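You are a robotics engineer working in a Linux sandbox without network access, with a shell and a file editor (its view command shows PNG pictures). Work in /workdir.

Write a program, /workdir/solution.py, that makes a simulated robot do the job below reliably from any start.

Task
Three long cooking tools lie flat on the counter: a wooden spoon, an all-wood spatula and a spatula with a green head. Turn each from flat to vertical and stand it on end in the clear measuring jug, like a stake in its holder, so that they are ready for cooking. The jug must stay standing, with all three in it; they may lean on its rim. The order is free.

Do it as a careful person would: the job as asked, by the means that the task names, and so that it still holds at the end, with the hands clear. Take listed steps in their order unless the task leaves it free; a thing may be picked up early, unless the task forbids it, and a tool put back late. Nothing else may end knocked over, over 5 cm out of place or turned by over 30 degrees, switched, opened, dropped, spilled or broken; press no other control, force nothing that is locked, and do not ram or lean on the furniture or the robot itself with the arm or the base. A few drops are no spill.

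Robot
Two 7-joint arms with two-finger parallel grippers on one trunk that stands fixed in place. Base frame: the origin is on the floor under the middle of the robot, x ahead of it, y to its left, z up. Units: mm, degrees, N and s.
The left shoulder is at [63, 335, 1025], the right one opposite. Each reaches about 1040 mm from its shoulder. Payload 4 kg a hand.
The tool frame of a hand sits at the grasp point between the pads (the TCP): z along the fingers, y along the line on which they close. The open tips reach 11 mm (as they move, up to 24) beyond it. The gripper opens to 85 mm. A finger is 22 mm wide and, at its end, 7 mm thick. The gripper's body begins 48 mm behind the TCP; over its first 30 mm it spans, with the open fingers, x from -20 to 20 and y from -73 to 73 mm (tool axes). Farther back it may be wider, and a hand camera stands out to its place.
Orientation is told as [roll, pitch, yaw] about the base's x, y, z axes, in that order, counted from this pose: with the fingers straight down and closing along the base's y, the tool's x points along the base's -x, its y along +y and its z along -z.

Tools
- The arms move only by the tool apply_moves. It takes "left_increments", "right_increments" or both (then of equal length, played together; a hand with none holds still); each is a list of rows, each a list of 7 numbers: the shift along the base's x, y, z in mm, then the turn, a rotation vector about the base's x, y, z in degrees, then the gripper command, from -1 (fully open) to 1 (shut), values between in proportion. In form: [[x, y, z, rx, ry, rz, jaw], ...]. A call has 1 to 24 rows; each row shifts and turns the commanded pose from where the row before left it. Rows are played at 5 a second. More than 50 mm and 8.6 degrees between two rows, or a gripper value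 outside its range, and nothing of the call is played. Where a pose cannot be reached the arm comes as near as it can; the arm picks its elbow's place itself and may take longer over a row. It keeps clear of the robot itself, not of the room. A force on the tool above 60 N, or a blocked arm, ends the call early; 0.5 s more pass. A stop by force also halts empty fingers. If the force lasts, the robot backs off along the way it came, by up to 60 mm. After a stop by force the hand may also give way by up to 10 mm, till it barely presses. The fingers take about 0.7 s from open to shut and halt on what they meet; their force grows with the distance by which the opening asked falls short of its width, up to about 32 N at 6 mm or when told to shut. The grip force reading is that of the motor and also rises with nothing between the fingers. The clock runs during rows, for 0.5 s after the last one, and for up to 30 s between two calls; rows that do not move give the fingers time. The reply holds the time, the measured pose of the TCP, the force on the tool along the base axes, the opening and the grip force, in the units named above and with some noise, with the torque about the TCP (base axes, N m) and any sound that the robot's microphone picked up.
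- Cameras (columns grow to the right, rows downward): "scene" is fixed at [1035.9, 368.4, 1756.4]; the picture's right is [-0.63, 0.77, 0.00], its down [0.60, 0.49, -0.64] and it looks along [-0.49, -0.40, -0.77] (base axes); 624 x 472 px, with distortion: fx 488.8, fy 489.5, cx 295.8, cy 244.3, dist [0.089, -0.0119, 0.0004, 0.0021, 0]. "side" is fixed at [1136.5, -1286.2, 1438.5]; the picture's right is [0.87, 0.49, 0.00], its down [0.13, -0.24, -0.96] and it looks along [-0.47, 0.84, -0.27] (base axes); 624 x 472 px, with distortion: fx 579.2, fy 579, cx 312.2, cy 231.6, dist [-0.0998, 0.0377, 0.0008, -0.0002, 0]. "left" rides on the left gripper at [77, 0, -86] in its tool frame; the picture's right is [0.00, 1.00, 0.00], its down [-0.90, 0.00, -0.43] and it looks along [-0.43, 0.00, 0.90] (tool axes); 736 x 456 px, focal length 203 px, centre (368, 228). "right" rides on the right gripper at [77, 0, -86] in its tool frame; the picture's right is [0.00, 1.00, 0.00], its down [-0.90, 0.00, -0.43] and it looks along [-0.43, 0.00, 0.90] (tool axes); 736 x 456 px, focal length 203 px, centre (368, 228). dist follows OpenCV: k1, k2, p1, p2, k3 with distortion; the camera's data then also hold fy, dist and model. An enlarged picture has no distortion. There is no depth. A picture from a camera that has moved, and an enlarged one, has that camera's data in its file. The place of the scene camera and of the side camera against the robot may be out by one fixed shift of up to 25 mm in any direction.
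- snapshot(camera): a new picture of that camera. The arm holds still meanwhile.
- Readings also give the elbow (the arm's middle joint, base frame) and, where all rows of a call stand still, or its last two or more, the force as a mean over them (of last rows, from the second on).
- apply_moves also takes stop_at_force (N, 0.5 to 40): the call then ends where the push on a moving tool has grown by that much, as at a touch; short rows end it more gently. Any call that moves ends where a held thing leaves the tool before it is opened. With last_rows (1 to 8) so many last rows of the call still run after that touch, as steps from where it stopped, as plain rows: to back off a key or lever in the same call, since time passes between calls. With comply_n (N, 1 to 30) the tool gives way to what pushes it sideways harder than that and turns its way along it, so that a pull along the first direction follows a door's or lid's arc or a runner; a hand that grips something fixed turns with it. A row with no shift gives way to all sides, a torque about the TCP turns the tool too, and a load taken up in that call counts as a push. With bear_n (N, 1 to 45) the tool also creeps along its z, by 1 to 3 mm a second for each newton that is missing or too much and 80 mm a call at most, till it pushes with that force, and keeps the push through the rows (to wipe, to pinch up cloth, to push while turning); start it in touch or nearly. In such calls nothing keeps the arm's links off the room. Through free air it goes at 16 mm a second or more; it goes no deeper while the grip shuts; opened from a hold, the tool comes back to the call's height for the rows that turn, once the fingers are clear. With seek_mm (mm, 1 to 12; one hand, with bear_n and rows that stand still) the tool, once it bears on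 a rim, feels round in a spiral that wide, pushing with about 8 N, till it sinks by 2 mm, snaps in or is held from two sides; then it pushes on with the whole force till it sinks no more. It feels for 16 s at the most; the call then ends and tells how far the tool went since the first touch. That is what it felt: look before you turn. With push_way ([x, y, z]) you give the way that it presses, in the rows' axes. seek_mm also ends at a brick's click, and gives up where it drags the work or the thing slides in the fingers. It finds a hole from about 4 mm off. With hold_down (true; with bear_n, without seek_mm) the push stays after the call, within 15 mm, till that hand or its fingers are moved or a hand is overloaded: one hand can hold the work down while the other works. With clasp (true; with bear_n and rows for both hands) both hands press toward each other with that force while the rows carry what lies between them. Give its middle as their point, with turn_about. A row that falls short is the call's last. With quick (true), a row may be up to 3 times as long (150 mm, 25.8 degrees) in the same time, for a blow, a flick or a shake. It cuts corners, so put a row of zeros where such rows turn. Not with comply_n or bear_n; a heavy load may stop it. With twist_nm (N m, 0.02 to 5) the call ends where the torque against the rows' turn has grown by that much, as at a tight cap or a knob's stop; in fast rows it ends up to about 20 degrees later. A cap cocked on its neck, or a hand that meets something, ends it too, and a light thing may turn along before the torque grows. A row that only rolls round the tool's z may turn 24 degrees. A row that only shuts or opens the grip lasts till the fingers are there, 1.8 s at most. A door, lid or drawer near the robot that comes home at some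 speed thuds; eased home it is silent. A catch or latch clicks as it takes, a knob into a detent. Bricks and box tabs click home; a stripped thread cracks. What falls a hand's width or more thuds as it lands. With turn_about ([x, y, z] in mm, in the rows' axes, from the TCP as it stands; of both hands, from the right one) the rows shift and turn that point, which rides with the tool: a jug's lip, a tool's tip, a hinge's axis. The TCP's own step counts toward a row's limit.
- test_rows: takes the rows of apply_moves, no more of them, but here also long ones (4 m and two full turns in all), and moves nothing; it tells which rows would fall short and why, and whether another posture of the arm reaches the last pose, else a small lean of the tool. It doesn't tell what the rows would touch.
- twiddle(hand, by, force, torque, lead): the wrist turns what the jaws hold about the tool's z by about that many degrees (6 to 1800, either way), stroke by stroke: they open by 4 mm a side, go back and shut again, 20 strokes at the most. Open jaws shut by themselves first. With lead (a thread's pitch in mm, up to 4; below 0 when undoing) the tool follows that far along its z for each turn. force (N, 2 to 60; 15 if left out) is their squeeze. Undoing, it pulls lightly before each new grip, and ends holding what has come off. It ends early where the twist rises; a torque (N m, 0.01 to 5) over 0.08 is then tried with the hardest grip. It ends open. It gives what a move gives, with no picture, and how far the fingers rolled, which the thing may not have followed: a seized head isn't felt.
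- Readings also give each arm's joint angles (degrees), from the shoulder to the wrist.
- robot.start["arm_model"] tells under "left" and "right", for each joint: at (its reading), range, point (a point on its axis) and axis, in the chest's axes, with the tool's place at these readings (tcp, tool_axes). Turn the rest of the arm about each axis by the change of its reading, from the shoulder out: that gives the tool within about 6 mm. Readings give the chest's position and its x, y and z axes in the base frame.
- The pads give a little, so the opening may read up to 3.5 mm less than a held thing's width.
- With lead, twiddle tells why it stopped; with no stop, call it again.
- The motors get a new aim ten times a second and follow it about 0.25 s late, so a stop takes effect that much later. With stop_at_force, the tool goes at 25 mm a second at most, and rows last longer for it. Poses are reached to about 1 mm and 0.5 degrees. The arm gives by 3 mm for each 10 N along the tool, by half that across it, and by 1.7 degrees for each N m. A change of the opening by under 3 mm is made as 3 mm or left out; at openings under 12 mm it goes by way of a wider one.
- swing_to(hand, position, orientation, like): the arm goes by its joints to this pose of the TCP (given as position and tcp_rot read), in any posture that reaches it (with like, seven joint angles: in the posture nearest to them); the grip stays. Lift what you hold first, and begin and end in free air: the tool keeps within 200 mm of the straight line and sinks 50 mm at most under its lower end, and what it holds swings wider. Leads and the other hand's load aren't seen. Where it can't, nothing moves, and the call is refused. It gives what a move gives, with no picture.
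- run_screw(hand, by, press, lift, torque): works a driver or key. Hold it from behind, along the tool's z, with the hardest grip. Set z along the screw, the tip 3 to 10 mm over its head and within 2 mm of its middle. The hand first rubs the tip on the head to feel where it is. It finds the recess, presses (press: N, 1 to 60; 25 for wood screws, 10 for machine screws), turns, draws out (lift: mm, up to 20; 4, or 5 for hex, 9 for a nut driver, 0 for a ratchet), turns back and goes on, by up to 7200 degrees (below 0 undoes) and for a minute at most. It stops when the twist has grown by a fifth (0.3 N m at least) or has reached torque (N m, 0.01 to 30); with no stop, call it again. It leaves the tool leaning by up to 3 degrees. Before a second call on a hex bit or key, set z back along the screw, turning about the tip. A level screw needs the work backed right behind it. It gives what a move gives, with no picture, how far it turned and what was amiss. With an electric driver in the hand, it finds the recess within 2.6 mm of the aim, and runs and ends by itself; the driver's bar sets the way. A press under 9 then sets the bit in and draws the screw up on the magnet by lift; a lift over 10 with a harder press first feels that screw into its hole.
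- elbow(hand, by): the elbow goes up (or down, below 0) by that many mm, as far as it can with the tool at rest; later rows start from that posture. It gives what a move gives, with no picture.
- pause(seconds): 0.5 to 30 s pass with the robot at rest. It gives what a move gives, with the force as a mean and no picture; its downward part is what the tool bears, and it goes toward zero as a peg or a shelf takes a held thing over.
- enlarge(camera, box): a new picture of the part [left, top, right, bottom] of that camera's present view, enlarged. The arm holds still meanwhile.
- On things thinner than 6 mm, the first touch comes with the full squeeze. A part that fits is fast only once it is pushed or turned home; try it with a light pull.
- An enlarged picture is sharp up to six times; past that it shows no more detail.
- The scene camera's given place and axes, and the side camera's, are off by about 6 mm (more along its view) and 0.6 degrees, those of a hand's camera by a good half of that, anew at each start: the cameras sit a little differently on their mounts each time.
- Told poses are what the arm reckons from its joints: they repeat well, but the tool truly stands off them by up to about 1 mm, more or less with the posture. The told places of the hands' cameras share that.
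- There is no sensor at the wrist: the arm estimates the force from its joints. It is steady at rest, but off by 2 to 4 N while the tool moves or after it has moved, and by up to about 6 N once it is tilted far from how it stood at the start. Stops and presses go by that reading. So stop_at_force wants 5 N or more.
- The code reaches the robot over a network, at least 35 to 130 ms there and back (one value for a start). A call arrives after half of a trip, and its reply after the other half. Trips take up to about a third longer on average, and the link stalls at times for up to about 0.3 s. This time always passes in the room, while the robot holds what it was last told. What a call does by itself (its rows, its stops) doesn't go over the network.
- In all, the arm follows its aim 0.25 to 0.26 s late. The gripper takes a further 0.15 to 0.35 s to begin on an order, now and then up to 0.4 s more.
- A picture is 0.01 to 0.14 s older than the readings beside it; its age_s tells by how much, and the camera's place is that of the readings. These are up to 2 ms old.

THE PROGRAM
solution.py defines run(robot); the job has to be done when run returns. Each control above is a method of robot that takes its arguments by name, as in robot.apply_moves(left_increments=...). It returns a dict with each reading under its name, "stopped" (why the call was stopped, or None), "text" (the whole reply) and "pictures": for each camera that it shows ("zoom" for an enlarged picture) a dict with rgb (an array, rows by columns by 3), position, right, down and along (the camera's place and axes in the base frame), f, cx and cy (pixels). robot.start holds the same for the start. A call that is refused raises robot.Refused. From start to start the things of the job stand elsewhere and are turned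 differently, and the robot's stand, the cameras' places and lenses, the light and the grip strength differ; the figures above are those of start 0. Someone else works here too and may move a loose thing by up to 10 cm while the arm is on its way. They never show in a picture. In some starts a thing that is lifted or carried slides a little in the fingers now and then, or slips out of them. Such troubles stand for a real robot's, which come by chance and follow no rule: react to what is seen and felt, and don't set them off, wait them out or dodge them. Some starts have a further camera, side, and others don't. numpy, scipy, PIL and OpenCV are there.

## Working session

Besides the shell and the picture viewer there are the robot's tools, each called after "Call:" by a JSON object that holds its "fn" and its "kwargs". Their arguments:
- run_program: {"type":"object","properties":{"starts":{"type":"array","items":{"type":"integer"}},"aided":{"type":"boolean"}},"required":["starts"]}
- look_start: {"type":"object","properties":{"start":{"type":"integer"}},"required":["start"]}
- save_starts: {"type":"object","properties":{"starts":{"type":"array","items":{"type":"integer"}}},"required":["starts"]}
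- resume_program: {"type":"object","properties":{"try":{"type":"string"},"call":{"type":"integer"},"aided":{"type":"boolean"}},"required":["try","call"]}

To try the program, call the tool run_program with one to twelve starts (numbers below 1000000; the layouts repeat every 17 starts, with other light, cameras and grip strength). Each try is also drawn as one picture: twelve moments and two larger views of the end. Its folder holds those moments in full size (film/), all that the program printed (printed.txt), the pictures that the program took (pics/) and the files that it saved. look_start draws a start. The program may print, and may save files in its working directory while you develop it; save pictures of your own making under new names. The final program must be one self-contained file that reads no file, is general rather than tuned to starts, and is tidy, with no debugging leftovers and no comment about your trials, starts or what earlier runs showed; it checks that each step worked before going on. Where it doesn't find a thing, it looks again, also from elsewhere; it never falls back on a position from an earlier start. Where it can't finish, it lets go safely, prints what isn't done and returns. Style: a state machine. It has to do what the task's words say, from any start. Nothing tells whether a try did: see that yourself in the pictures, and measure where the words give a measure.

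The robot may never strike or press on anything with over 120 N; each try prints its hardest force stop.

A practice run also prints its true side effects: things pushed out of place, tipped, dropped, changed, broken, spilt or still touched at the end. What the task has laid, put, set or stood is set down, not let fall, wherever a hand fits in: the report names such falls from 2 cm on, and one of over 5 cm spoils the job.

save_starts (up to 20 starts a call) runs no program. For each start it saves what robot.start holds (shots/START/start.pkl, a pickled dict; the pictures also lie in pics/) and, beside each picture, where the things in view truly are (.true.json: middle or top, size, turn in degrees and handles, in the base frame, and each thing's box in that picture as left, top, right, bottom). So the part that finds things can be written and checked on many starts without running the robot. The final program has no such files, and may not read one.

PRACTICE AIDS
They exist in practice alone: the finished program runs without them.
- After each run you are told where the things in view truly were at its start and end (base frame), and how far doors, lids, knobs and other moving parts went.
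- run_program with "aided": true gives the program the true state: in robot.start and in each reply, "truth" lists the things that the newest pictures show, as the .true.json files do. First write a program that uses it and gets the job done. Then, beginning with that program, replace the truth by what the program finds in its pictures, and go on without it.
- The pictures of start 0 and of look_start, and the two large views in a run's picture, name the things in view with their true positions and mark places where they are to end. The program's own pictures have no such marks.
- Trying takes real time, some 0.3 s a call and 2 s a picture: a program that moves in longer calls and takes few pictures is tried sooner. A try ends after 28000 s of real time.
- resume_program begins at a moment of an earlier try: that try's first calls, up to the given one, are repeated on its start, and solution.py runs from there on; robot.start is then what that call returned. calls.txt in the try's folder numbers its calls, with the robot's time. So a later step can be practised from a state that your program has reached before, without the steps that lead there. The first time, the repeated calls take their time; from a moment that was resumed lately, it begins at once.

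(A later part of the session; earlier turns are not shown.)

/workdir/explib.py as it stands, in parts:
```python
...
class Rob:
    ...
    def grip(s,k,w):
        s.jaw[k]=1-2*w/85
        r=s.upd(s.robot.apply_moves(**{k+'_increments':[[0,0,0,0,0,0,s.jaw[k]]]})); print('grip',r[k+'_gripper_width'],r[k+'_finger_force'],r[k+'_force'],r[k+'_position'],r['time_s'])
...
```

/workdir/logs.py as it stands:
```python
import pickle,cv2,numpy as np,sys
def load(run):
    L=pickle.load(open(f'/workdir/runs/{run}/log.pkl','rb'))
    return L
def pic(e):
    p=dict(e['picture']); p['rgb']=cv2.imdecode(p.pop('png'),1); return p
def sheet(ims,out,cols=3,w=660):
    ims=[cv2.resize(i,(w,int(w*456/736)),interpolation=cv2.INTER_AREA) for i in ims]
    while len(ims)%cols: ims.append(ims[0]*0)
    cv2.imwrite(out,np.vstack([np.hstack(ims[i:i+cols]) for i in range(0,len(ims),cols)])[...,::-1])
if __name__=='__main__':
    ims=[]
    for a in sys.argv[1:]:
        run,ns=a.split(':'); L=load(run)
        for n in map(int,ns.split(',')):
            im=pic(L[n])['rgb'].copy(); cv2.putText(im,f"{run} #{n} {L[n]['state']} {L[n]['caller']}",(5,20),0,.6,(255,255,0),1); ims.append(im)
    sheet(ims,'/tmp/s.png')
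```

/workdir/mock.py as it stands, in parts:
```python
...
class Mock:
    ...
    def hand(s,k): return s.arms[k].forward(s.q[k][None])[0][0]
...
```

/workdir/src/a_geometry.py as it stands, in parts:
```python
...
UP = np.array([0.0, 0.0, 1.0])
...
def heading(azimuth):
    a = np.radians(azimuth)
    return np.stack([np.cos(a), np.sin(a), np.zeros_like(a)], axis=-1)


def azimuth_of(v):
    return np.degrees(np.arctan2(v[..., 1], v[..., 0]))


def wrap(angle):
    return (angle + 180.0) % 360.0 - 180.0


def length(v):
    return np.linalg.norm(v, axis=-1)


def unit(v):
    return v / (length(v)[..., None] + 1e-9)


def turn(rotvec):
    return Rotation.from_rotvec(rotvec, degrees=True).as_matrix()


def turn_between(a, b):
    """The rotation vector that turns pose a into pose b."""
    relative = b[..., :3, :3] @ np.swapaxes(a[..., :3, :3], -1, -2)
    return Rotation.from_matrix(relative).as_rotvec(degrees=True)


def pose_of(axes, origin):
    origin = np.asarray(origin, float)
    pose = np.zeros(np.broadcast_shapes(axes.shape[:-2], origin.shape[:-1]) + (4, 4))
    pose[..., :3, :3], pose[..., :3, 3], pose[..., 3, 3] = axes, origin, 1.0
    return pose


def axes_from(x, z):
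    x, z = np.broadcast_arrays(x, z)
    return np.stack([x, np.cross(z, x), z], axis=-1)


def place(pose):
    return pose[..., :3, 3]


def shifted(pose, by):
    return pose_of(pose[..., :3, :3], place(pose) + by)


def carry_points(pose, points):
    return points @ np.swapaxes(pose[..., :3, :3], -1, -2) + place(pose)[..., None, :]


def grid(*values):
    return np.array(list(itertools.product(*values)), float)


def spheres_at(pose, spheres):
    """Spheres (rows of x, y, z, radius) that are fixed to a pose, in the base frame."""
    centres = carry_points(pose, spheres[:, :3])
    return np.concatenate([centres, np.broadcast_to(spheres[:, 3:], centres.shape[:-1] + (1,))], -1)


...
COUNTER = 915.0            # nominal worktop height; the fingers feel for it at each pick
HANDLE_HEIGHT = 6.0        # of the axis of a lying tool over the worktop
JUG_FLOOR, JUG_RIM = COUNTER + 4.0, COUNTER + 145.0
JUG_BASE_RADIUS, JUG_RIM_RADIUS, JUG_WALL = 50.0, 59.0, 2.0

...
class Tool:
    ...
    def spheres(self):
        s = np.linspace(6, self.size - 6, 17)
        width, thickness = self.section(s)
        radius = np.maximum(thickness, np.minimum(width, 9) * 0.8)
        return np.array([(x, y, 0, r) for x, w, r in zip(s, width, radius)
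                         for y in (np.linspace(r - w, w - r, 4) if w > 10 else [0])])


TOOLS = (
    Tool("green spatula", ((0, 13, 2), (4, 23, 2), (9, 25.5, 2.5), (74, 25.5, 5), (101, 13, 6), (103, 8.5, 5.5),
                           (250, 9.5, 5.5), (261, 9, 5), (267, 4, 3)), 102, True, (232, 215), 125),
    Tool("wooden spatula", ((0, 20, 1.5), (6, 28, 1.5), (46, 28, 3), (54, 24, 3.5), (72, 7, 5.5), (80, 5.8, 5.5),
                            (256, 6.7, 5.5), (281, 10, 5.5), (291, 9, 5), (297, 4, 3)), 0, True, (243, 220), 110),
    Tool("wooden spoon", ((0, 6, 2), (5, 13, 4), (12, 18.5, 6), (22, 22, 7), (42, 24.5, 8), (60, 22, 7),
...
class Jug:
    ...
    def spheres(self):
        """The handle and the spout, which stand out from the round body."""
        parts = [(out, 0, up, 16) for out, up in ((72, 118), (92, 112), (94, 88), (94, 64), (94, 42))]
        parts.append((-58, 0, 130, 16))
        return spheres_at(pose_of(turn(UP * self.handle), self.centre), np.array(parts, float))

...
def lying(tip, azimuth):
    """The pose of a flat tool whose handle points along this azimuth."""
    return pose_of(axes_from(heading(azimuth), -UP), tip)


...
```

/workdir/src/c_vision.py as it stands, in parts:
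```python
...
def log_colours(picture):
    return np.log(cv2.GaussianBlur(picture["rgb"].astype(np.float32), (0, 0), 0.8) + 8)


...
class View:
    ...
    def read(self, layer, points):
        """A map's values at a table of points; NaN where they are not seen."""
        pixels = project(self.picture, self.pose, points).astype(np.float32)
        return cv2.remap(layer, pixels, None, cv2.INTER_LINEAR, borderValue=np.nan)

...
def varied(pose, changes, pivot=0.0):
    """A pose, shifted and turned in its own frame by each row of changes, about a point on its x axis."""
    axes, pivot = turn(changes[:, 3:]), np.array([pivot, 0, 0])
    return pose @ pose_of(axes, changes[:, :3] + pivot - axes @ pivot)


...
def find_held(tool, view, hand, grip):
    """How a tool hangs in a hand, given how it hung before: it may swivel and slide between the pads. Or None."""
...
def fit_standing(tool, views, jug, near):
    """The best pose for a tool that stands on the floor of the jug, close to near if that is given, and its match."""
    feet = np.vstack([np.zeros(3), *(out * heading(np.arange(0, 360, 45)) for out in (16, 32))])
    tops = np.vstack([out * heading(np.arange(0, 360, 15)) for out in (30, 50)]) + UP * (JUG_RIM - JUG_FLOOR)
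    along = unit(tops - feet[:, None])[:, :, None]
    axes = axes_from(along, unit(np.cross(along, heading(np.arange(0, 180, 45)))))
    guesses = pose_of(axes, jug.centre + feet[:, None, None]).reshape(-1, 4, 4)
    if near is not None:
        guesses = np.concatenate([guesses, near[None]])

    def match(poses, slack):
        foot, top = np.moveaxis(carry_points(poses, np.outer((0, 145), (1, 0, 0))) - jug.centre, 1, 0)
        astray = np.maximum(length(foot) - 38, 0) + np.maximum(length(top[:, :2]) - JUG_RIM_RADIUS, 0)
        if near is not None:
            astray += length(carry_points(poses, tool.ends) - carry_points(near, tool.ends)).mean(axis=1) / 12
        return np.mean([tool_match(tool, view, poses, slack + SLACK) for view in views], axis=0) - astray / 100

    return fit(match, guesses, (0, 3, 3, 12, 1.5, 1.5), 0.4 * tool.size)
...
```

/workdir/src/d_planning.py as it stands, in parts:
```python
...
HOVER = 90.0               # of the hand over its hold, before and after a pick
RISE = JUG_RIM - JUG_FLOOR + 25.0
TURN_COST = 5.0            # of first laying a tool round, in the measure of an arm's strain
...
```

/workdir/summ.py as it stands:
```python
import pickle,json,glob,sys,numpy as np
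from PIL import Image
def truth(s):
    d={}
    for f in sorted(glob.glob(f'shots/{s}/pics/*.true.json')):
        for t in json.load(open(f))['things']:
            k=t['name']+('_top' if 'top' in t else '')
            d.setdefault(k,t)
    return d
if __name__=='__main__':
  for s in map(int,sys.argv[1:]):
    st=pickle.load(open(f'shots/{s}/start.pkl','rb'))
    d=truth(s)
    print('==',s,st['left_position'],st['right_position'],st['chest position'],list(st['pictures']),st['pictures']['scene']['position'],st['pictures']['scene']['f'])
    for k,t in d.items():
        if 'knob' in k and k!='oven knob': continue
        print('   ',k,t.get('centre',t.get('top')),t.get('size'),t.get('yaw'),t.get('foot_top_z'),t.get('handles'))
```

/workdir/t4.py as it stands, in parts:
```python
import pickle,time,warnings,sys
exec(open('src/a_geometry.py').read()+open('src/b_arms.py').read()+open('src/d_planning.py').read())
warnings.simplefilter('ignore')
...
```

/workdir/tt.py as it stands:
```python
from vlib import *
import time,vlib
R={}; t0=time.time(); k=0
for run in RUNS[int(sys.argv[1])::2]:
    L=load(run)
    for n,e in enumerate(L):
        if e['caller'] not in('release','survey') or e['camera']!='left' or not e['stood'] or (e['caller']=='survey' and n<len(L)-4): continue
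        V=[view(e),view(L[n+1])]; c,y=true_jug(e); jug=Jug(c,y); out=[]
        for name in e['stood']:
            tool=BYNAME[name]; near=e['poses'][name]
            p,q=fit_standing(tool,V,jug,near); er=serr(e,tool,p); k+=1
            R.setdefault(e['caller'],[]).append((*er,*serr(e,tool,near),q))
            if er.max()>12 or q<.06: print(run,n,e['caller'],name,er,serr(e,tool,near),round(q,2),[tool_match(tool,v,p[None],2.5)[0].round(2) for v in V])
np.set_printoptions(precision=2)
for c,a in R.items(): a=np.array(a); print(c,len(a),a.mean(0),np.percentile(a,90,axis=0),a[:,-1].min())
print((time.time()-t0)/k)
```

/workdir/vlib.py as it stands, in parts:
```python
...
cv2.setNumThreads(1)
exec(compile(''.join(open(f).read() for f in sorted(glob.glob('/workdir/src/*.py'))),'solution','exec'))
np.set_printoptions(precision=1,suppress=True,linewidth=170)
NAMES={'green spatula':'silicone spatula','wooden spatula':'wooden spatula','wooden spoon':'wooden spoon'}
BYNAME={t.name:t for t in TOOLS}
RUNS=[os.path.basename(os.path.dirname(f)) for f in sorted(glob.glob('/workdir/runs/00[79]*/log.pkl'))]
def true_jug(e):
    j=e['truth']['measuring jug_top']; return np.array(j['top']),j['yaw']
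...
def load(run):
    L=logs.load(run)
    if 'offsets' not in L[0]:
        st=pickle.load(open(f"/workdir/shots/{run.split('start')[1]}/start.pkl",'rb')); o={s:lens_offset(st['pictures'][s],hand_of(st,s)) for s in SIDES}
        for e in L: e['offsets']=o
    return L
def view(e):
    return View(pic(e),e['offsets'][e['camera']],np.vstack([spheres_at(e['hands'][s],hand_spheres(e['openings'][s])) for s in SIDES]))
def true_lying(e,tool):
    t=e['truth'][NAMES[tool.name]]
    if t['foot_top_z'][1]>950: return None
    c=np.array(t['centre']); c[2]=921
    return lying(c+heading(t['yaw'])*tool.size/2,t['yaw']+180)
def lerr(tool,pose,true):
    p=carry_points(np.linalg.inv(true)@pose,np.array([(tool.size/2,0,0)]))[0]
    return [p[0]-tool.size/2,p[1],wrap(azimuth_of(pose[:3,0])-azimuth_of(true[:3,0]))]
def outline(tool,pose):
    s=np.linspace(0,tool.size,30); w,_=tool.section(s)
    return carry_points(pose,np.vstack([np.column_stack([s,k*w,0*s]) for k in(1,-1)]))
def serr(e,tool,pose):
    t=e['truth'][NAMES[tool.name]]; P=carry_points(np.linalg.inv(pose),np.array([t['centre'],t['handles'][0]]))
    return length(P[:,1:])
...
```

```bash
cd /workdir; python - <<'E'
s=open('src/c_vision.py').read()
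s=s.replace(".mean(axis=1) / 12",".mean(axis=1) / 2.5")
s=s.replace("guesses = np.concatenate([guesses, near[None]])","guesses = np.concatenate([guesses, varied(near, grid((0,), (-6, 0, 6), (-6, 0, 6), (0,), (-3, 0, 3), (-3, 0, 3)), 120)])")
open('src/c_vision.py','w').write(s)
E
python tt.py 0 > /tmp/a.txt & python tt.py 1 > /tmp/b.txt; wait; cat /tmp/a.txt /tmp/b.txt | sed 's/np.float32//g;s/np.float64//g'
cat > th.py <<'E'
from vlib import *
R=[]
for run in RUNS[int(sys.argv[1])::2]:
    L=load(run)
    for n,e in enumerate(L):
        if e['caller']!='see_hanging': continue
        j=e['job']; tool=BYNAME[j['tool']]; hand=e['hands'][j['side']]; v=view(e)
        g,q,ce=find_held(tool,v,hand,j['grip'])
        t=e['truth'][NAMES[tool.name]]; c=carry_points(np.linalg.inv(hand@g),np.array([t['centre']]))[0]-(tool.size/2,0,0)
        ang=lambda g:np.degrees(np.arctan2(-g[2,0],g[0,0]))
        R.append((*c,ang(g)-ang(j['grip']),ce,q))
        if np.abs(c[1:]).max()>3.5 or abs(c[0])>9 or q<.15 or abs(R[-1][3])>14: print(run,n,e['state'],tool.name,np.round(R[-1],2).tolist())
np.set_printoptions(precision=2); a=np.array(R); print(len(a),a.mean(0),a.std(0),a[:,-1].min())
E
python th.py 0 > /tmp/a.txt & python th.py 1 > /tmp/b.txt; wait; cat /tmp/a.txt /tmp/b.txt
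```

```text
009_start26 43 survey green spatula [2.1 1.4] [0. 0.] 0.04 [(0.1), (-0.01)]
009_start30 41 survey wooden spoon [6.6 2.6] [0. 0.] 0.05 [(0.2), (-0.03)]
release 49 [2.39 2.22 1.87 2.8  0.38] [4.46 3.74 4.4  7.46 0.46] 0.18078844906299496
survey 24 [3.19 2.65 0.   0.   0.23] [5.48 4.89 0.   0.   0.38] 0.04098929632979441
0.17369843182498462
007_start9 65 release wooden spoon [18.1 26.1] [10.8 23.9] 0.04 [(-0.16), (0.4)]
009_start19 36 survey wooden spatula [3.9 2.3] [0. 0.] 0.06 [(0.1), (0.04)]
009_start28 36 survey green spatula [2.4 1.5] [0. 0.] 0.04 [(0.04), (0.05)]
009_start28 36 survey wooden spoon [ 8.7 14.3] [0. 0.] 0.05 [(0.12), (0.09)]
009_start31 36 survey wooden spatula [2.7 1.9] [0. 0.] 0.04 [(0.07), (0.02)]
release 51 [3.33 3.65 1.57 2.63 0.36] [5.43 6.43 4.61 6.16 0.46] 0.044325031580863844
survey 21 [2.86 3.15 0.   0.   0.19] [4.08 5.05 0.   0.   0.31] 0.03544769438858811
0.1682135264078776
007_start0 18 insert wooden spatula [-3.19, -1.21, 4.66, -2.6, -4.02, 0.55]
007_start0 20 insert wooden spatula [-2.57, -0.51, 3.91, -2.6, -3.02, 0.52]
007_start2 30 insert wooden spatula [1.41, 1.26, 3.88, -2.2, -0.96, 0.5]
007_start7 48 insert wooden spatula [-1.86, -0.29, 3.65, -2.0, -5.95, 0.42]
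007_start7 50 insert wooden spatula [-0.04, -0.79, 3.78, -2.4, -6.35, 0.39]
009_start20 5 aim wooden spatula [11.29, 0.28, -0.26, 0.6, -4.83, 0.35]
009_start20 7 insert wooden spatula [-4.37, 1.35, 3.92, -2.4, -5.99, 0.44]
009_start20 29 insert wooden spoon [-0.62, 0.55, 5.82, -2.8, -10.45, 0.48]
009_start20 31 insert wooden spoon [0.42, 0.2, 4.56, -3.2, -10.26, 0.53]
009_start22 20 insert wooden spatula [-0.19, -0.89, 3.66, -2.2, -1.73, 0.59]
009_start22 27 aim wooden spoon [4.68, 0.73, 4.92, 22.8, -5.09, 0.46]
009_start26 7 insert green spatula [-3.3, -0.03, 3.57, -1.8, -4.02, 0.43]
009_start26 36 insert wooden spatula [8.37, 0.38, 4.49, -2.8, -3.73, 0.26]
009_start26 38 insert wooden spatula [0.72, -0.26, 5.93, -3.2, -3.96, 0.34]
009_start30 7 insert wooden spatula [-1.67, -1.31, 3.64, -2.4, -8.35, 0.43]
009_start30 9 insert wooden spatula [-8.38, -1.08, 4.65, -2.2, -8.7, 0.48]
009_start32 23 aim wooden spatula [-10.33, 0.87, -0.62, 0.0, 1.05, 0.39]
009_start32 25 insert wooden spatula [10.92, 0.3, 1.02, -1.0, -1.31, 0.33]
009_start32 36 insert wooden spoon [14.15, -1.03, 3.56, -2.0, -1.43, 0.42]
79 [-0.25 -0.18  1.77 -0.65 -2.17  0.46] [4.32 0.69 1.8  3.03 2.71 0.07] 0.26040265203628077
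007_start1 14 insert green spatula [-1.69, 0.33, 3.9, 2.4, -6.01, 0.48]
007_start1 16 insert green spatula [-1.36, 1.31, 4.72, -2.2, -6.0, 0.44]
007_start15 12 insert wooden spatula [0.99, 1.39, 4.14, -2.4, -7.95, 0.43]
007_start15 14 insert wooden spatula [0.42, 0.71, 4.42, -2.8, -7.76, 0.46]
007_start6 7 insert green spatula [4.25, -1.28, 3.62, -2.8, -3.48, 0.36]
007_start6 9 insert green spatula [2.8, -2.28, 4.01, -2.2, -3.7, 0.33]
007_start6 34 insert wooden spoon [-1.57, -0.53, 4.6, -3.2, -0.65, 0.51]
007_start6 36 insert wooden spoon [-0.51, -0.57, 4.97, -2.6, -0.55, 0.51]
007_start9 49 insert green spatula [-1.69, 0.36, 5.08, 1.8, -8.53, 0.43]
007_start9 51 insert green spatula [-2.15, -0.05, 6.18, -3.0, -8.95, 0.38]
009_start19 7 insert wooden spatula [-1.13, 1.63, 5.06, -3.4, -1.58, 0.38]
009_start19 9 insert wooden spatula [2.02, 0.65, 5.91, -3.4, -1.19, 0.36]
009_start21 7 insert green spatula [-1.66, 0.3, 4.28, -2.0, -7.98, 0.39]
009_start21 18 insert wooden spatula [9.14, -0.36, 4.28, -2.6, -4.54, 0.41]
009_start21 20 insert wooden spatula [0.35, -0.84, 3.99, -2.4, -4.54, 0.46]
009_start28 18 insert wooden spatula [-3.1, -0.3, 4.91, -2.4, -1.03, 0.52]
009_start28 20 insert wooden spatula [-5.89, 0.45, 3.9, -2.8, -0.7, 0.58]
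009_start31 7 insert green spatula [0.5, 0.03, 3.7, -2.6, -2.21, 0.41]
009_start33 40 insert wooden spatula [-0.83, -0.74, 6.95, -3.8, -6.51, 0.36]
009_start33 42 insert wooden spatula [-4.56, -1.66, 6.24, -3.6, -4.65, 0.4]
82 [-0.95 -0.13  1.74 -0.35 -1.72  0.45] [3.5  0.79 2.22 2.44 3.25 0.06] 0.3092832799715598
```

```bash
cd /workdir; cat > th.py <<'E'
from vlib import *
R={}
for run in RUNS:
    L=load(run)
    for n,e in enumerate(L):
        if e['caller']!='see_hanging': continue
        j=e['job']; tool=BYNAME[j['tool']]; hand=e['hands'][j['side']]; v=view(e)
        if e['state']=='aim': g=j['grip']
        g0=g; g,q,ce=find_held(tool,v,hand,g0)
        t=e['truth'][NAMES[tool.name]]; c,h=carry_points(np.linalg.inv(hand@g),np.array([t['centre'],t['handles'][0]]))-(tool.size/2,0,0)
        ang=lambda g:np.degrees(np.arctan2(-g[2,0],g[0,0]))
        R.setdefault((e['state'],tool.name),[]).append((*c,h[2],ang(g)-ang(g0),ce,g0[2,3]-g0[0,3]/g0[0,0]*g0[2,0]))
for k,a in sorted(R.items()): a=np.array(a); print(k,len(a),a.mean(0),a.std(0),np.abs(a).max(0))
E
python th.py
```

```text
('aim', 'green spatula') 18 [-2.1 -0.  -0.2 -0.5  1.7  0.2 21.7] [2.5 0.7 1.2 1.  2.8 2.1 1.2] [ 5.2  1.6  3.1  3.   9.8  4.9 22.9]
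('aim', 'wooden spatula') 19 [-0.  -0.1  0.6  0.4  1.2 -0.9 22.2] [5.2 1.  1.  0.7 2.2 2.5 1.3] [11.3  2.3  3.1  1.7  7.2  6.5 24.4]
('aim', 'wooden spoon') 18 [ 1.  -0.5 -0.5  0.4  1.6 -0.1 22. ] [4.6 0.6 1.5 1.2 5.4 3.  1.7] [ 7.4  1.3  4.9  4.8 22.8  5.6 25.5]
('insert', 'green spatula') 36 [-2.  -0.1 -0.1 -0.4  0.2 -0.3 21.7] [2.2 0.7 1.3 1.1 1.  2.4 1.2] [ 5.3  2.5  3.3  2.4  4.2  6.4 22.9]
('insert', 'wooden spatula') 36 [-0.9 -0.1  0.4  0.2 -0.  -0.  22.1] [3.7 1.  1.3 1.  0.4 2.7 1.3] [11.1  2.2  3.3  1.9  1.2  5.4 24.4]
('insert', 'wooden spoon') 34 [ 0.8 -0.5 -0.4  0.3 -0.1  0.1 21.9] [4.  0.6 1.  0.9 0.4 2.5 1.6] [13.5  2.2  3.1  2.1  2.   4.6 25.5]
```

```bash
cd /workdir; python - <<'E'
import pickle,glob,numpy as np
from summ import truth
S=set(); P=[]; J=[]
for d in glob.glob('shots/*'):
    st=pickle.load(open(d+'/start.pkl','rb'))
    for s in('left','right'): p=st['pictures'][s]; S.add((tuple(sorted(p)),p['f'],p['cx'],p['cy']))
    T=truth(d.split('/')[1])
    for k in('wooden spoon','wooden spatula','silicone spatula'):
        t=T[k]; u=np.array([np.cos(np.radians(t['yaw'])),np.sin(np.radians(t['yaw'])),0])*t['size'][0]/2; P+=[t['centre']+u,t['centre']-u]
    J.append(T['measuring jug_top']['top'])
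print(S); print(np.min(P,0),np.max(P,0),np.min(J,0),np.max(J,0))
E
cat > src/c_vision.py <<'E'


# -------------------------------------------------------------------------------------- vision
#
# A thing is found by trying poses for it: its outline is projected into a picture, and the
# colour just within the outline is compared with the colour just beyond it.

WORKTOP = grid((420, 1000), (-380, 420), (COUNTER,))    # the region that is searched
PALM = 0.53                # focal lengths under the middle of a hand's picture, where its own palm begins
SAME_PLACE = 18.0          # two sightings of the jug that differ by less may be the cameras' error
JUG_SEEN, LYING_SEEN, GLIMPSED = 0.32, 0.2, 0.1         # the least matches that count


def camera_pose(picture):
    return pose_of(np.column_stack([picture[axis] for axis in ("right", "down", "along")]), picture["position"])


def project(picture, pose, points):
    """The pixels at which a camera with this picture's lens, at this pose, sees points."""
    seen = (points - place(pose)) @ pose[:3, :3]
    pixels = picture["f"] * seen[..., :2] / np.maximum(seen[..., 2:], 1) + (picture["cx"], picture["cy"])
    return pixels.astype(np.float32)


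def log_colours(picture):
    return np.log(cv2.GaussianBlur(picture["rgb"].astype(np.float32), (0, 0), 0.8) + 8)


def lens_offset(picture, hand):
    """How far a hand's lens truly sits to the right of its told place, by the symmetry of the fingers."""
    ys = np.arange(-100, 100.1, 0.5)
    faces = carry_points(hand, grid((14,), ys, range(-40, 12))).reshape(len(ys), -1, 3)
    colours = cv2.remap(log_colours(picture), project(picture, camera_pose(picture), faces), None, cv2.INTER_LINEAR)
    edges = np.tanh((colours[2:] - colours[:-2]) / 0.15)
    return min(range(-48, 49), key=lambda shift: (np.roll(edges, shift, axis=0) * edges[::-1]).sum()) / 4


class View:
    """A hand's picture as two maps: redness marks wood and the green head, haze marks clear plastic."""

    def __init__(self, picture, offset, arms):
        self.picture, self.pose = picture, shifted(camera_pose(picture), offset * np.array(picture["right"]))
        colours = log_colours(picture)
        colours[max(0, int(picture["cy"] + PALM * picture["f"])):] = np.nan
        red, green, blue = cv2.split(colours)
        self.redness, self.haze = red - green, blue - 0.5 * red - 0.9 * green
        self.blot(arms * (1, 1, 1, 0.8), self.redness, self.haze)

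    def blot(self, spheres, *layers):
        """Blank out what spheres cover."""
        depths = (spheres[:, :3] - place(self.pose)) @ self.pose[:3, 2]
        for pixel, depth, radius in zip(project(self.picture, self.pose, spheres[:, :3]), depths, spheres[:, 3]):
            for layer in layers if depth > radius else ():
                cv2.circle(layer, pixel.astype(int).tolist(), int(self.picture["f"] * radius / depth), np.nan, -1)

    def read(self, layer, points):
        """A map's values at a table of points; NaN where they are not seen."""
        return cv2.remap(layer, project(self.picture, self.pose, points), None, cv2.INTER_LINEAR, borderValue=np.nan)

    def contrast(self, layer, poses, within, beyond):
        return self.read(layer, carry_points(poses, within)) - self.read(layer, carry_points(poses, beyond))

    def eye_in(self, poses):
        return (place(self.pose) - place(poses))[:, None] @ poses[:, :3, :3]


def tool_match(tool, view, poses, slack):
    """The evidence for a tool at each pose: clear edges count for it, missing ones against, hidden ones not."""
    s = np.linspace(4, tool.size - 4, 40)
    section = np.column_stack([0 * s, *tool.section(s)])
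    across = unit(np.cross(view.eye_in(poses), (1, 0, 0)))
    half = length(section * across)[..., None]
    edge, axis = section ** 2 * across / half, np.outer(s, (1, 0, 0))
    ends = np.vstack([np.linspace((at, -width, 0), (at, width, 0), 7)
                      for at, width, _ in (tool.outline[0], tool.outline[-1])])
    inward = np.outer(np.repeat((1, -1), 7), (slack, 0, 0)) + 0 * across
    within, beyond = (np.hstack([axis + side, axis - side, ends + end]) for side, end in
                      ((edge * np.maximum(1 - slack / half, 0), inward), (edge + slack * across, -inward)))
    usual = np.where(within[0, :, 0] < tool.green_to, -0.2, 0.12)
    return np.nansum(np.tanh(view.contrast(view.redness, poses, within, beyond) / usual) - 0.25, axis=1) / len(usual)


def jug_edges(eye):
    """A jug's edges as seen from eyes in its frame: their points, the way along and the way into the plastic."""
    azimuth = np.arange(0, 360, 10.0)
    spout = 13 * np.maximum(0, 1 - np.abs(azimuth - 180) / 26)[:, None]
    rim = (JUG_RIM_RADIUS + spout) * heading(azimuth) + UP * JUG_DEPTH
    base = (JUG_BASE_RADIUS - 3) * heading(azimuth) - UP * 3
    bar = np.vstack([(68, 0, 128), (76, 0, 128), (84, 0, 127), (92, 0, 122), np.linspace((96, 0, 112), (94, 0, 38), 10)])
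    edges = [(rim, np.gradient(rim, axis=0), base - rim), (base, np.gradient(base, axis=0), rim - base)]
    flare = (JUG_RIM_RADIUS - JUG_BASE_RADIUS) / JUG_DEPTH
    grazing = np.degrees(np.arccos(np.minimum((JUG_BASE_RADIUS + flare * eye[..., 2]) / length(eye[..., :2]), 1)))
    for side in (1, -1):
        out = heading(azimuth_of(eye) + side * grazing)
        wall, aside = UP + flare * out, side * unit(np.cross(bar - eye, np.gradient(bar, axis=0)))
        edges += [(JUG_BASE_RADIUS * out + np.linspace(8, 125, 18)[:, None] * wall, wall, -out),
                  (bar + 8 * aside, np.gradient(bar, axis=0), -aside)]
    return [np.hstack(parts) for parts in zip(*(np.broadcast_arrays(eye, *edge)[1:] for edge in edges))]


def jug_match(view, poses, slack):
    """How well a view shows a jug at each pose: the haze steps up across its edges and stays even along them."""
    eye = view.eye_in(poses)
    points, along, into = jug_edges(eye)
    across = unit(np.cross(points - eye, along))
    across *= np.sign((across * into).sum(axis=-1, keepdims=True))
    step, drift = (view.contrast(view.haze, poses, points + slack * way, points - slack * way)
                   for way in (across, unit(np.cross(points - eye, across))))
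    crispness = np.tanh(step / (0.04 + 3 * np.abs(drift)))
    return np.nansum(crispness, axis=1) / np.maximum(np.isfinite(crispness).sum(axis=1), 90)


def changes(x=(0,), y=(0,), z=(0,), roll=(0,), pitch=(0,), yaw=(0,)):
    return grid(x, y, z, roll, pitch, yaw)


def varied(pose, by, pivot=0.0):
    """A pose, shifted and turned in its own frame by each row of changes, about a point on its x axis."""
    axes, pivot = turn(by[:, 3:]), np.array([pivot, 0, 0])
    return pose @ pose_of(axes, by[:, :3] + pivot - axes @ pivot)


def matches(match, poses, slack):
    return np.concatenate([match(part, slack) for part in np.array_split(poses, len(poses) // 1000 + 1)])


def fit(match, guesses, pivot=0.0, **steps):
    """Improve ever fewer of the guessed poses by ever smaller steps; the best one and how well it matches."""
    moves = changes(**{name: (0, -step, step) for name, step in steps.items()})
    quality = matches(match, guesses, 6.0)
    for scale, effort in ((1, 4000), (1, 1000), (1, 300), (0.5, 100), (0.5, 0), (0.25, 0), (0.25, 0)):
        kept = guesses[np.argsort(-quality)[:effort // len(moves) + 1]]
        guesses = varied(kept[:, None], scale * moves, pivot).reshape(-1, 4, 4)
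        quality = matches(match, guesses, 1.2 + 2 * scale)
    return guesses[quality.argmax()], quality.max()


def table_over(region, step, height):
    (x0, y0, _), (x1, y1, _) = region.min(axis=0), region.max(axis=0)
    xs = np.arange(x0, x1, step)
    return grid(xs, np.arange(y0, y1, step), (height,)).reshape(len(xs), -1, 3)


def find_jug(views, region, known):
    """The jug, somewhere in a region, with a slight preference for how it was known to stand; or None."""
    def favour(centres):
        return 0.1 * (length(centres - known.centre) < SAME_PLACE) if known else 0

    table, turns = table_over(region, 5, JUG_FLOOR), changes(yaw=range(0, 360, 3))
    places = pose_of(np.eye(3), table.reshape(-1, 3))
    votes = favour(table) + sum(cv2.dilate(matches(partial(jug_match, view), places, 4.0).reshape(len(table), -1),
                                           np.ones((3, 3))) for view in views)
    guesses = varied(places[votes.argmax()], changes(range(-10, 11, 5), range(-10, 11, 5), yaw=range(0, 360, 45)))
    centres, votes = [], 0.04 * np.cos(np.radians(turns[:, 5] - known.handle)) if known else 0
    for view in views:
        centre = place(fit(partial(jug_match, view), guesses, x=2, y=2)[0])
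        quality = jug_match(view, varied(pose_of(np.eye(3), centre), turns), 2.0)
        if quality.max() + favour(centre) > JUG_SEEN:
            centres.append(centre)
            votes = votes + quality
    return Jug(np.mean(centres, axis=0), turns[votes.argmax(), 5]) if centres else None


def fit_lying(tool, view, guesses):
    return fit(partial(tool_match, tool, view), guesses, 0.6 * tool.size, x=4, y=3, yaw=1.2)


def refit_lying(tool, view, near, along):
    """The best pose for a lying tool close to a known one, or up to so far along its line, and its match."""
    return fit_lying(tool, view, varied(near, changes(range(-along, along + 1, 7), range(-20, 21, 4),
                                                      yaw=range(-9, 10, 3)), 0.7 * tool.size))


def search_lying(tool, views):
    """A tool's best place with its handle on any thin strip of wood: its pose and its match in each view."""
    table, azimuths, found = table_over(WORKTOP, 6, COUNTER + HANDLE_HEIGHT), np.arange(0, 360, 5.0), []
    for view in views:
        redness = view.read(view.redness, table)
        strips = cv2.morphologyEx(np.nan_to_num(redness, nan=1.0), cv2.MORPH_TOPHAT, np.ones((5, 5)))
        seeds = table.reshape(-1, 1, 3)[np.argsort(-strips * np.isfinite(redness), axis=None)[:300]]
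        guesses = lying(seeds - 0.65 * tool.size * heading(azimuths), azimuths).reshape(-1, 4, 4)
        best = fit_lying(tool, view, guesses)
        found.append([best if other is view else refit_lying(tool, other, best[0], 21) for other in views])
    poses, qualities = zip(*max(found, key=lambda fits: sum(quality for _, quality in fits)))
    return poses, np.array(qualities)


def fit_standing(tool, views, jug, near=None):
    """The best pose for a tool on the floor of the jug, close to near if that is given, and its match."""
    feet = np.vstack([np.zeros(3), *(out * heading(np.arange(0, 360, 45)) for out in (16, 32))])[:, None, None]
    tops = np.vstack([out * heading(np.arange(0, 360, 15)) for out in (30, 50)])[:, None] + UP * JUG_DEPTH
    along = unit(tops - feet)
    guesses = pose_of(axes_from(along, unit(np.cross(along, heading(np.arange(0, 180, 45))))), jug.centre + feet)
    guesses = guesses.reshape(-1, 4, 4)
    if near is not None:
        nudges = changes(y=(-6, 0, 6), z=(-6, 0, 6), pitch=(-3, 0, 3), yaw=(-3, 0, 3))
        guesses = np.concatenate([guesses, varied(near, nudges, 0.4 * tool.size)])

    def match(poses, slack):
        foot, top = place(poses) - jug.centre, place(poses) + JUG_DEPTH * poses[:, :3, 0] - jug.centre
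        astray = np.maximum(length(foot) - 38, 0) + np.maximum(length(top[:, :2]) - JUG_RIM_RADIUS, 0)
        if near is not None:
            astray += length(carry_points(poses, tool.ends) - carry_points(near, tool.ends)).mean(axis=1) / 2.5
        return np.mean([tool_match(tool, view, poses, slack + 1) for view in views], axis=0) - astray / 100

    return fit(match, guesses, 0.4 * tool.size, y=3, z=3, roll=12, pitch=1.5, yaw=1.5)


def find_held(tool, view, hand, grip):
    """A tool's pose in a hand, given how it was held before: it may swivel and slide between the pads. Or None."""
    def match(poses, slack):
        return tool_match(tool, view, poses, slack) - length(turn_between(hand @ grip, poses)) / 400

    pads = -grip[0, 3] / grip[0, 0]
    guesses = varied(hand @ grip, changes(x=range(-24, 19, 6), z=range(-8, 9, 4), pitch=range(-46, 47, 2)), pads)
    pose, quality = fit(match, guesses, pads, x=3, z=2, pitch=0.8)
    seen = np.linalg.inv(hand) @ pose
    camera_error = (place(seen) - place(grip) - pads * grip[:3, 0]) @ seen[:3, 2]
    return shifted(seen, -camera_error * seen[:3, 2]) if quality > GLIMPSED else None


def find_tools(views, jug, stood):
    """The poses of the tools that lie on the worktop and of those that stand in the jug, as far as they are seen."""
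    def account_for(tool, poses):
        for view, pose in zip(views, poses):
            view.blot(spheres_at(pose, tool.spheres) + (0, 0, 0, 4), view.redness)

    flat, upright = {}, {}
    for tool, near in stood.items():
        pose, quality = fit_standing(tool, views, jug, near)
        if quality > 0:
            upright[tool] = pose
    for tool, pose in upright.items():
        account_for(tool, [pose] * len(views))
    found = {tool: search_lying(tool, views) for tool in TOOLS if tool not in upright}
    while found:
        tool = max(found, key=lambda candidate: found[candidate][1].sum())
        poses, qualities = found.pop(tool)
        if qualities.max() > LYING_SEEN and qualities.min() > -0.02:
            flat[tool] = poses[qualities.argmax()]
            account_for(tool, poses)
            found = {other: search_lying(other, views) for other in found}
    for tool in [tool for tool in TOOLS if tool not in {**flat, **upright}]:
        pose, quality = fit_standing(tool, views, jug)
        if quality > GLIMPSED:
            upright[tool] = pose
            account_for(tool, [pose] * len(views))
    return flat, upright
E
python - <<'E'
import re
for f in ('src/a_geometry.py','src/d_planning.py'):
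    s=open('/workdir/'+f).read()
    s=s.replace("JUG_RIM - JUG_FLOOR","JUG_DEPTH").replace("JUG_BASE_RADIUS, JUG_RIM_RADIUS, JUG_WALL =","JUG_DEPTH = JUG_RIM - JUG_FLOOR\nJUG_BASE_RADIUS, JUG_RIM_RADIUS, JUG_WALL =")
    open('/workdir/'+f,'w').write(s)
E
cat > tf.py <<'E'
from vlib import *
import time
t0=time.time(); k=0; J=[]
for run in RUNS[int(sys.argv[1])::2]:
    L=load(run); seen=set()
    for n,e in enumerate(L):
        if e['caller']!='survey' or e['camera']!='left': continue
        key=str([e['truth'][k]['centre'][0]//8 for k in NAMES.values()])
        if key in seen: continue
        seen.add(key); k+=1
        V=[view(e),view(L[n+1])]; c,y=true_jug(e); stood={BYNAME[s]:e['poses'][s] for s in e['stood']}
        for v in V:
            for t,p in stood.items(): v.blot(spheres_at(p,t.spheres)+(0,0,0,2),v.haze)
        jug=find_jug(V,WORKTOP,e['jug'] and Jug(*e['jug']))
        if not jug: print(run,n,'NO JUG'); continue
        J.append((*(jug.centre-c)[:2],wrap(jug.handle-y)))
        if np.abs(J[-1]).max()>8: print(run,n,'jug',np.array(J[-1]))
        flat,up=find_tools(V,jug,stood if len(sys.argv)<3 else {})
        for t in TOOLS:
            if t in flat:
                T=true_lying(e,t); er=lerr(t,flat[t],T) if T is not None else [99]
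                if np.abs(er).max()>12: print(run,n,t.name,'lying',np.array(er))
            elif t in up:
                if serr(e,t,up[t]).max()>12: print(run,n,t.name,'standing',serr(e,t,up[t]))
            else: print(run,n,t.name,'MISSING',e['truth'][NAMES[t.name]]['centre'])
print(k,(time.time()-t0)/k,np.mean(J,0),np.std(J,0))
E
python tf.py 0 > /tmp/a.txt & python tf.py 1 > /tmp/b.txt; wait; cat /tmp/a.txt /tmp/b.txt
```

```text
{(('age_s', 'along', 'cx', 'cy', 'down', 'f', 'position', 'rgb', 'right'), 203.0, 368.0, 228.0)}
[ 435.30604538 -278.21946684  921.        ] [974.29511545 321.70565314 923.        ] [607.  44. 919.] [870. 289. 919.]
009_start26 29 jug [  1.2   4.5 -28. ]
009_start26 43 jug [ -0.8   1.9 -31. ]
25 4.524315633773804 [ 0.3  1.6 -2.8] [2.3 1.5 8. ]
009_start19 36 jug [-0.4 -2.4 -9. ]
009_start28 36 jug [  -3.3   -0.4 -117. ]
009_start28 36 wooden spoon standing [ 8.9 14.8]
30 4.414517831802368 [-0.2 -0.5 -4. ] [ 2.5  2.6 21.2]
```

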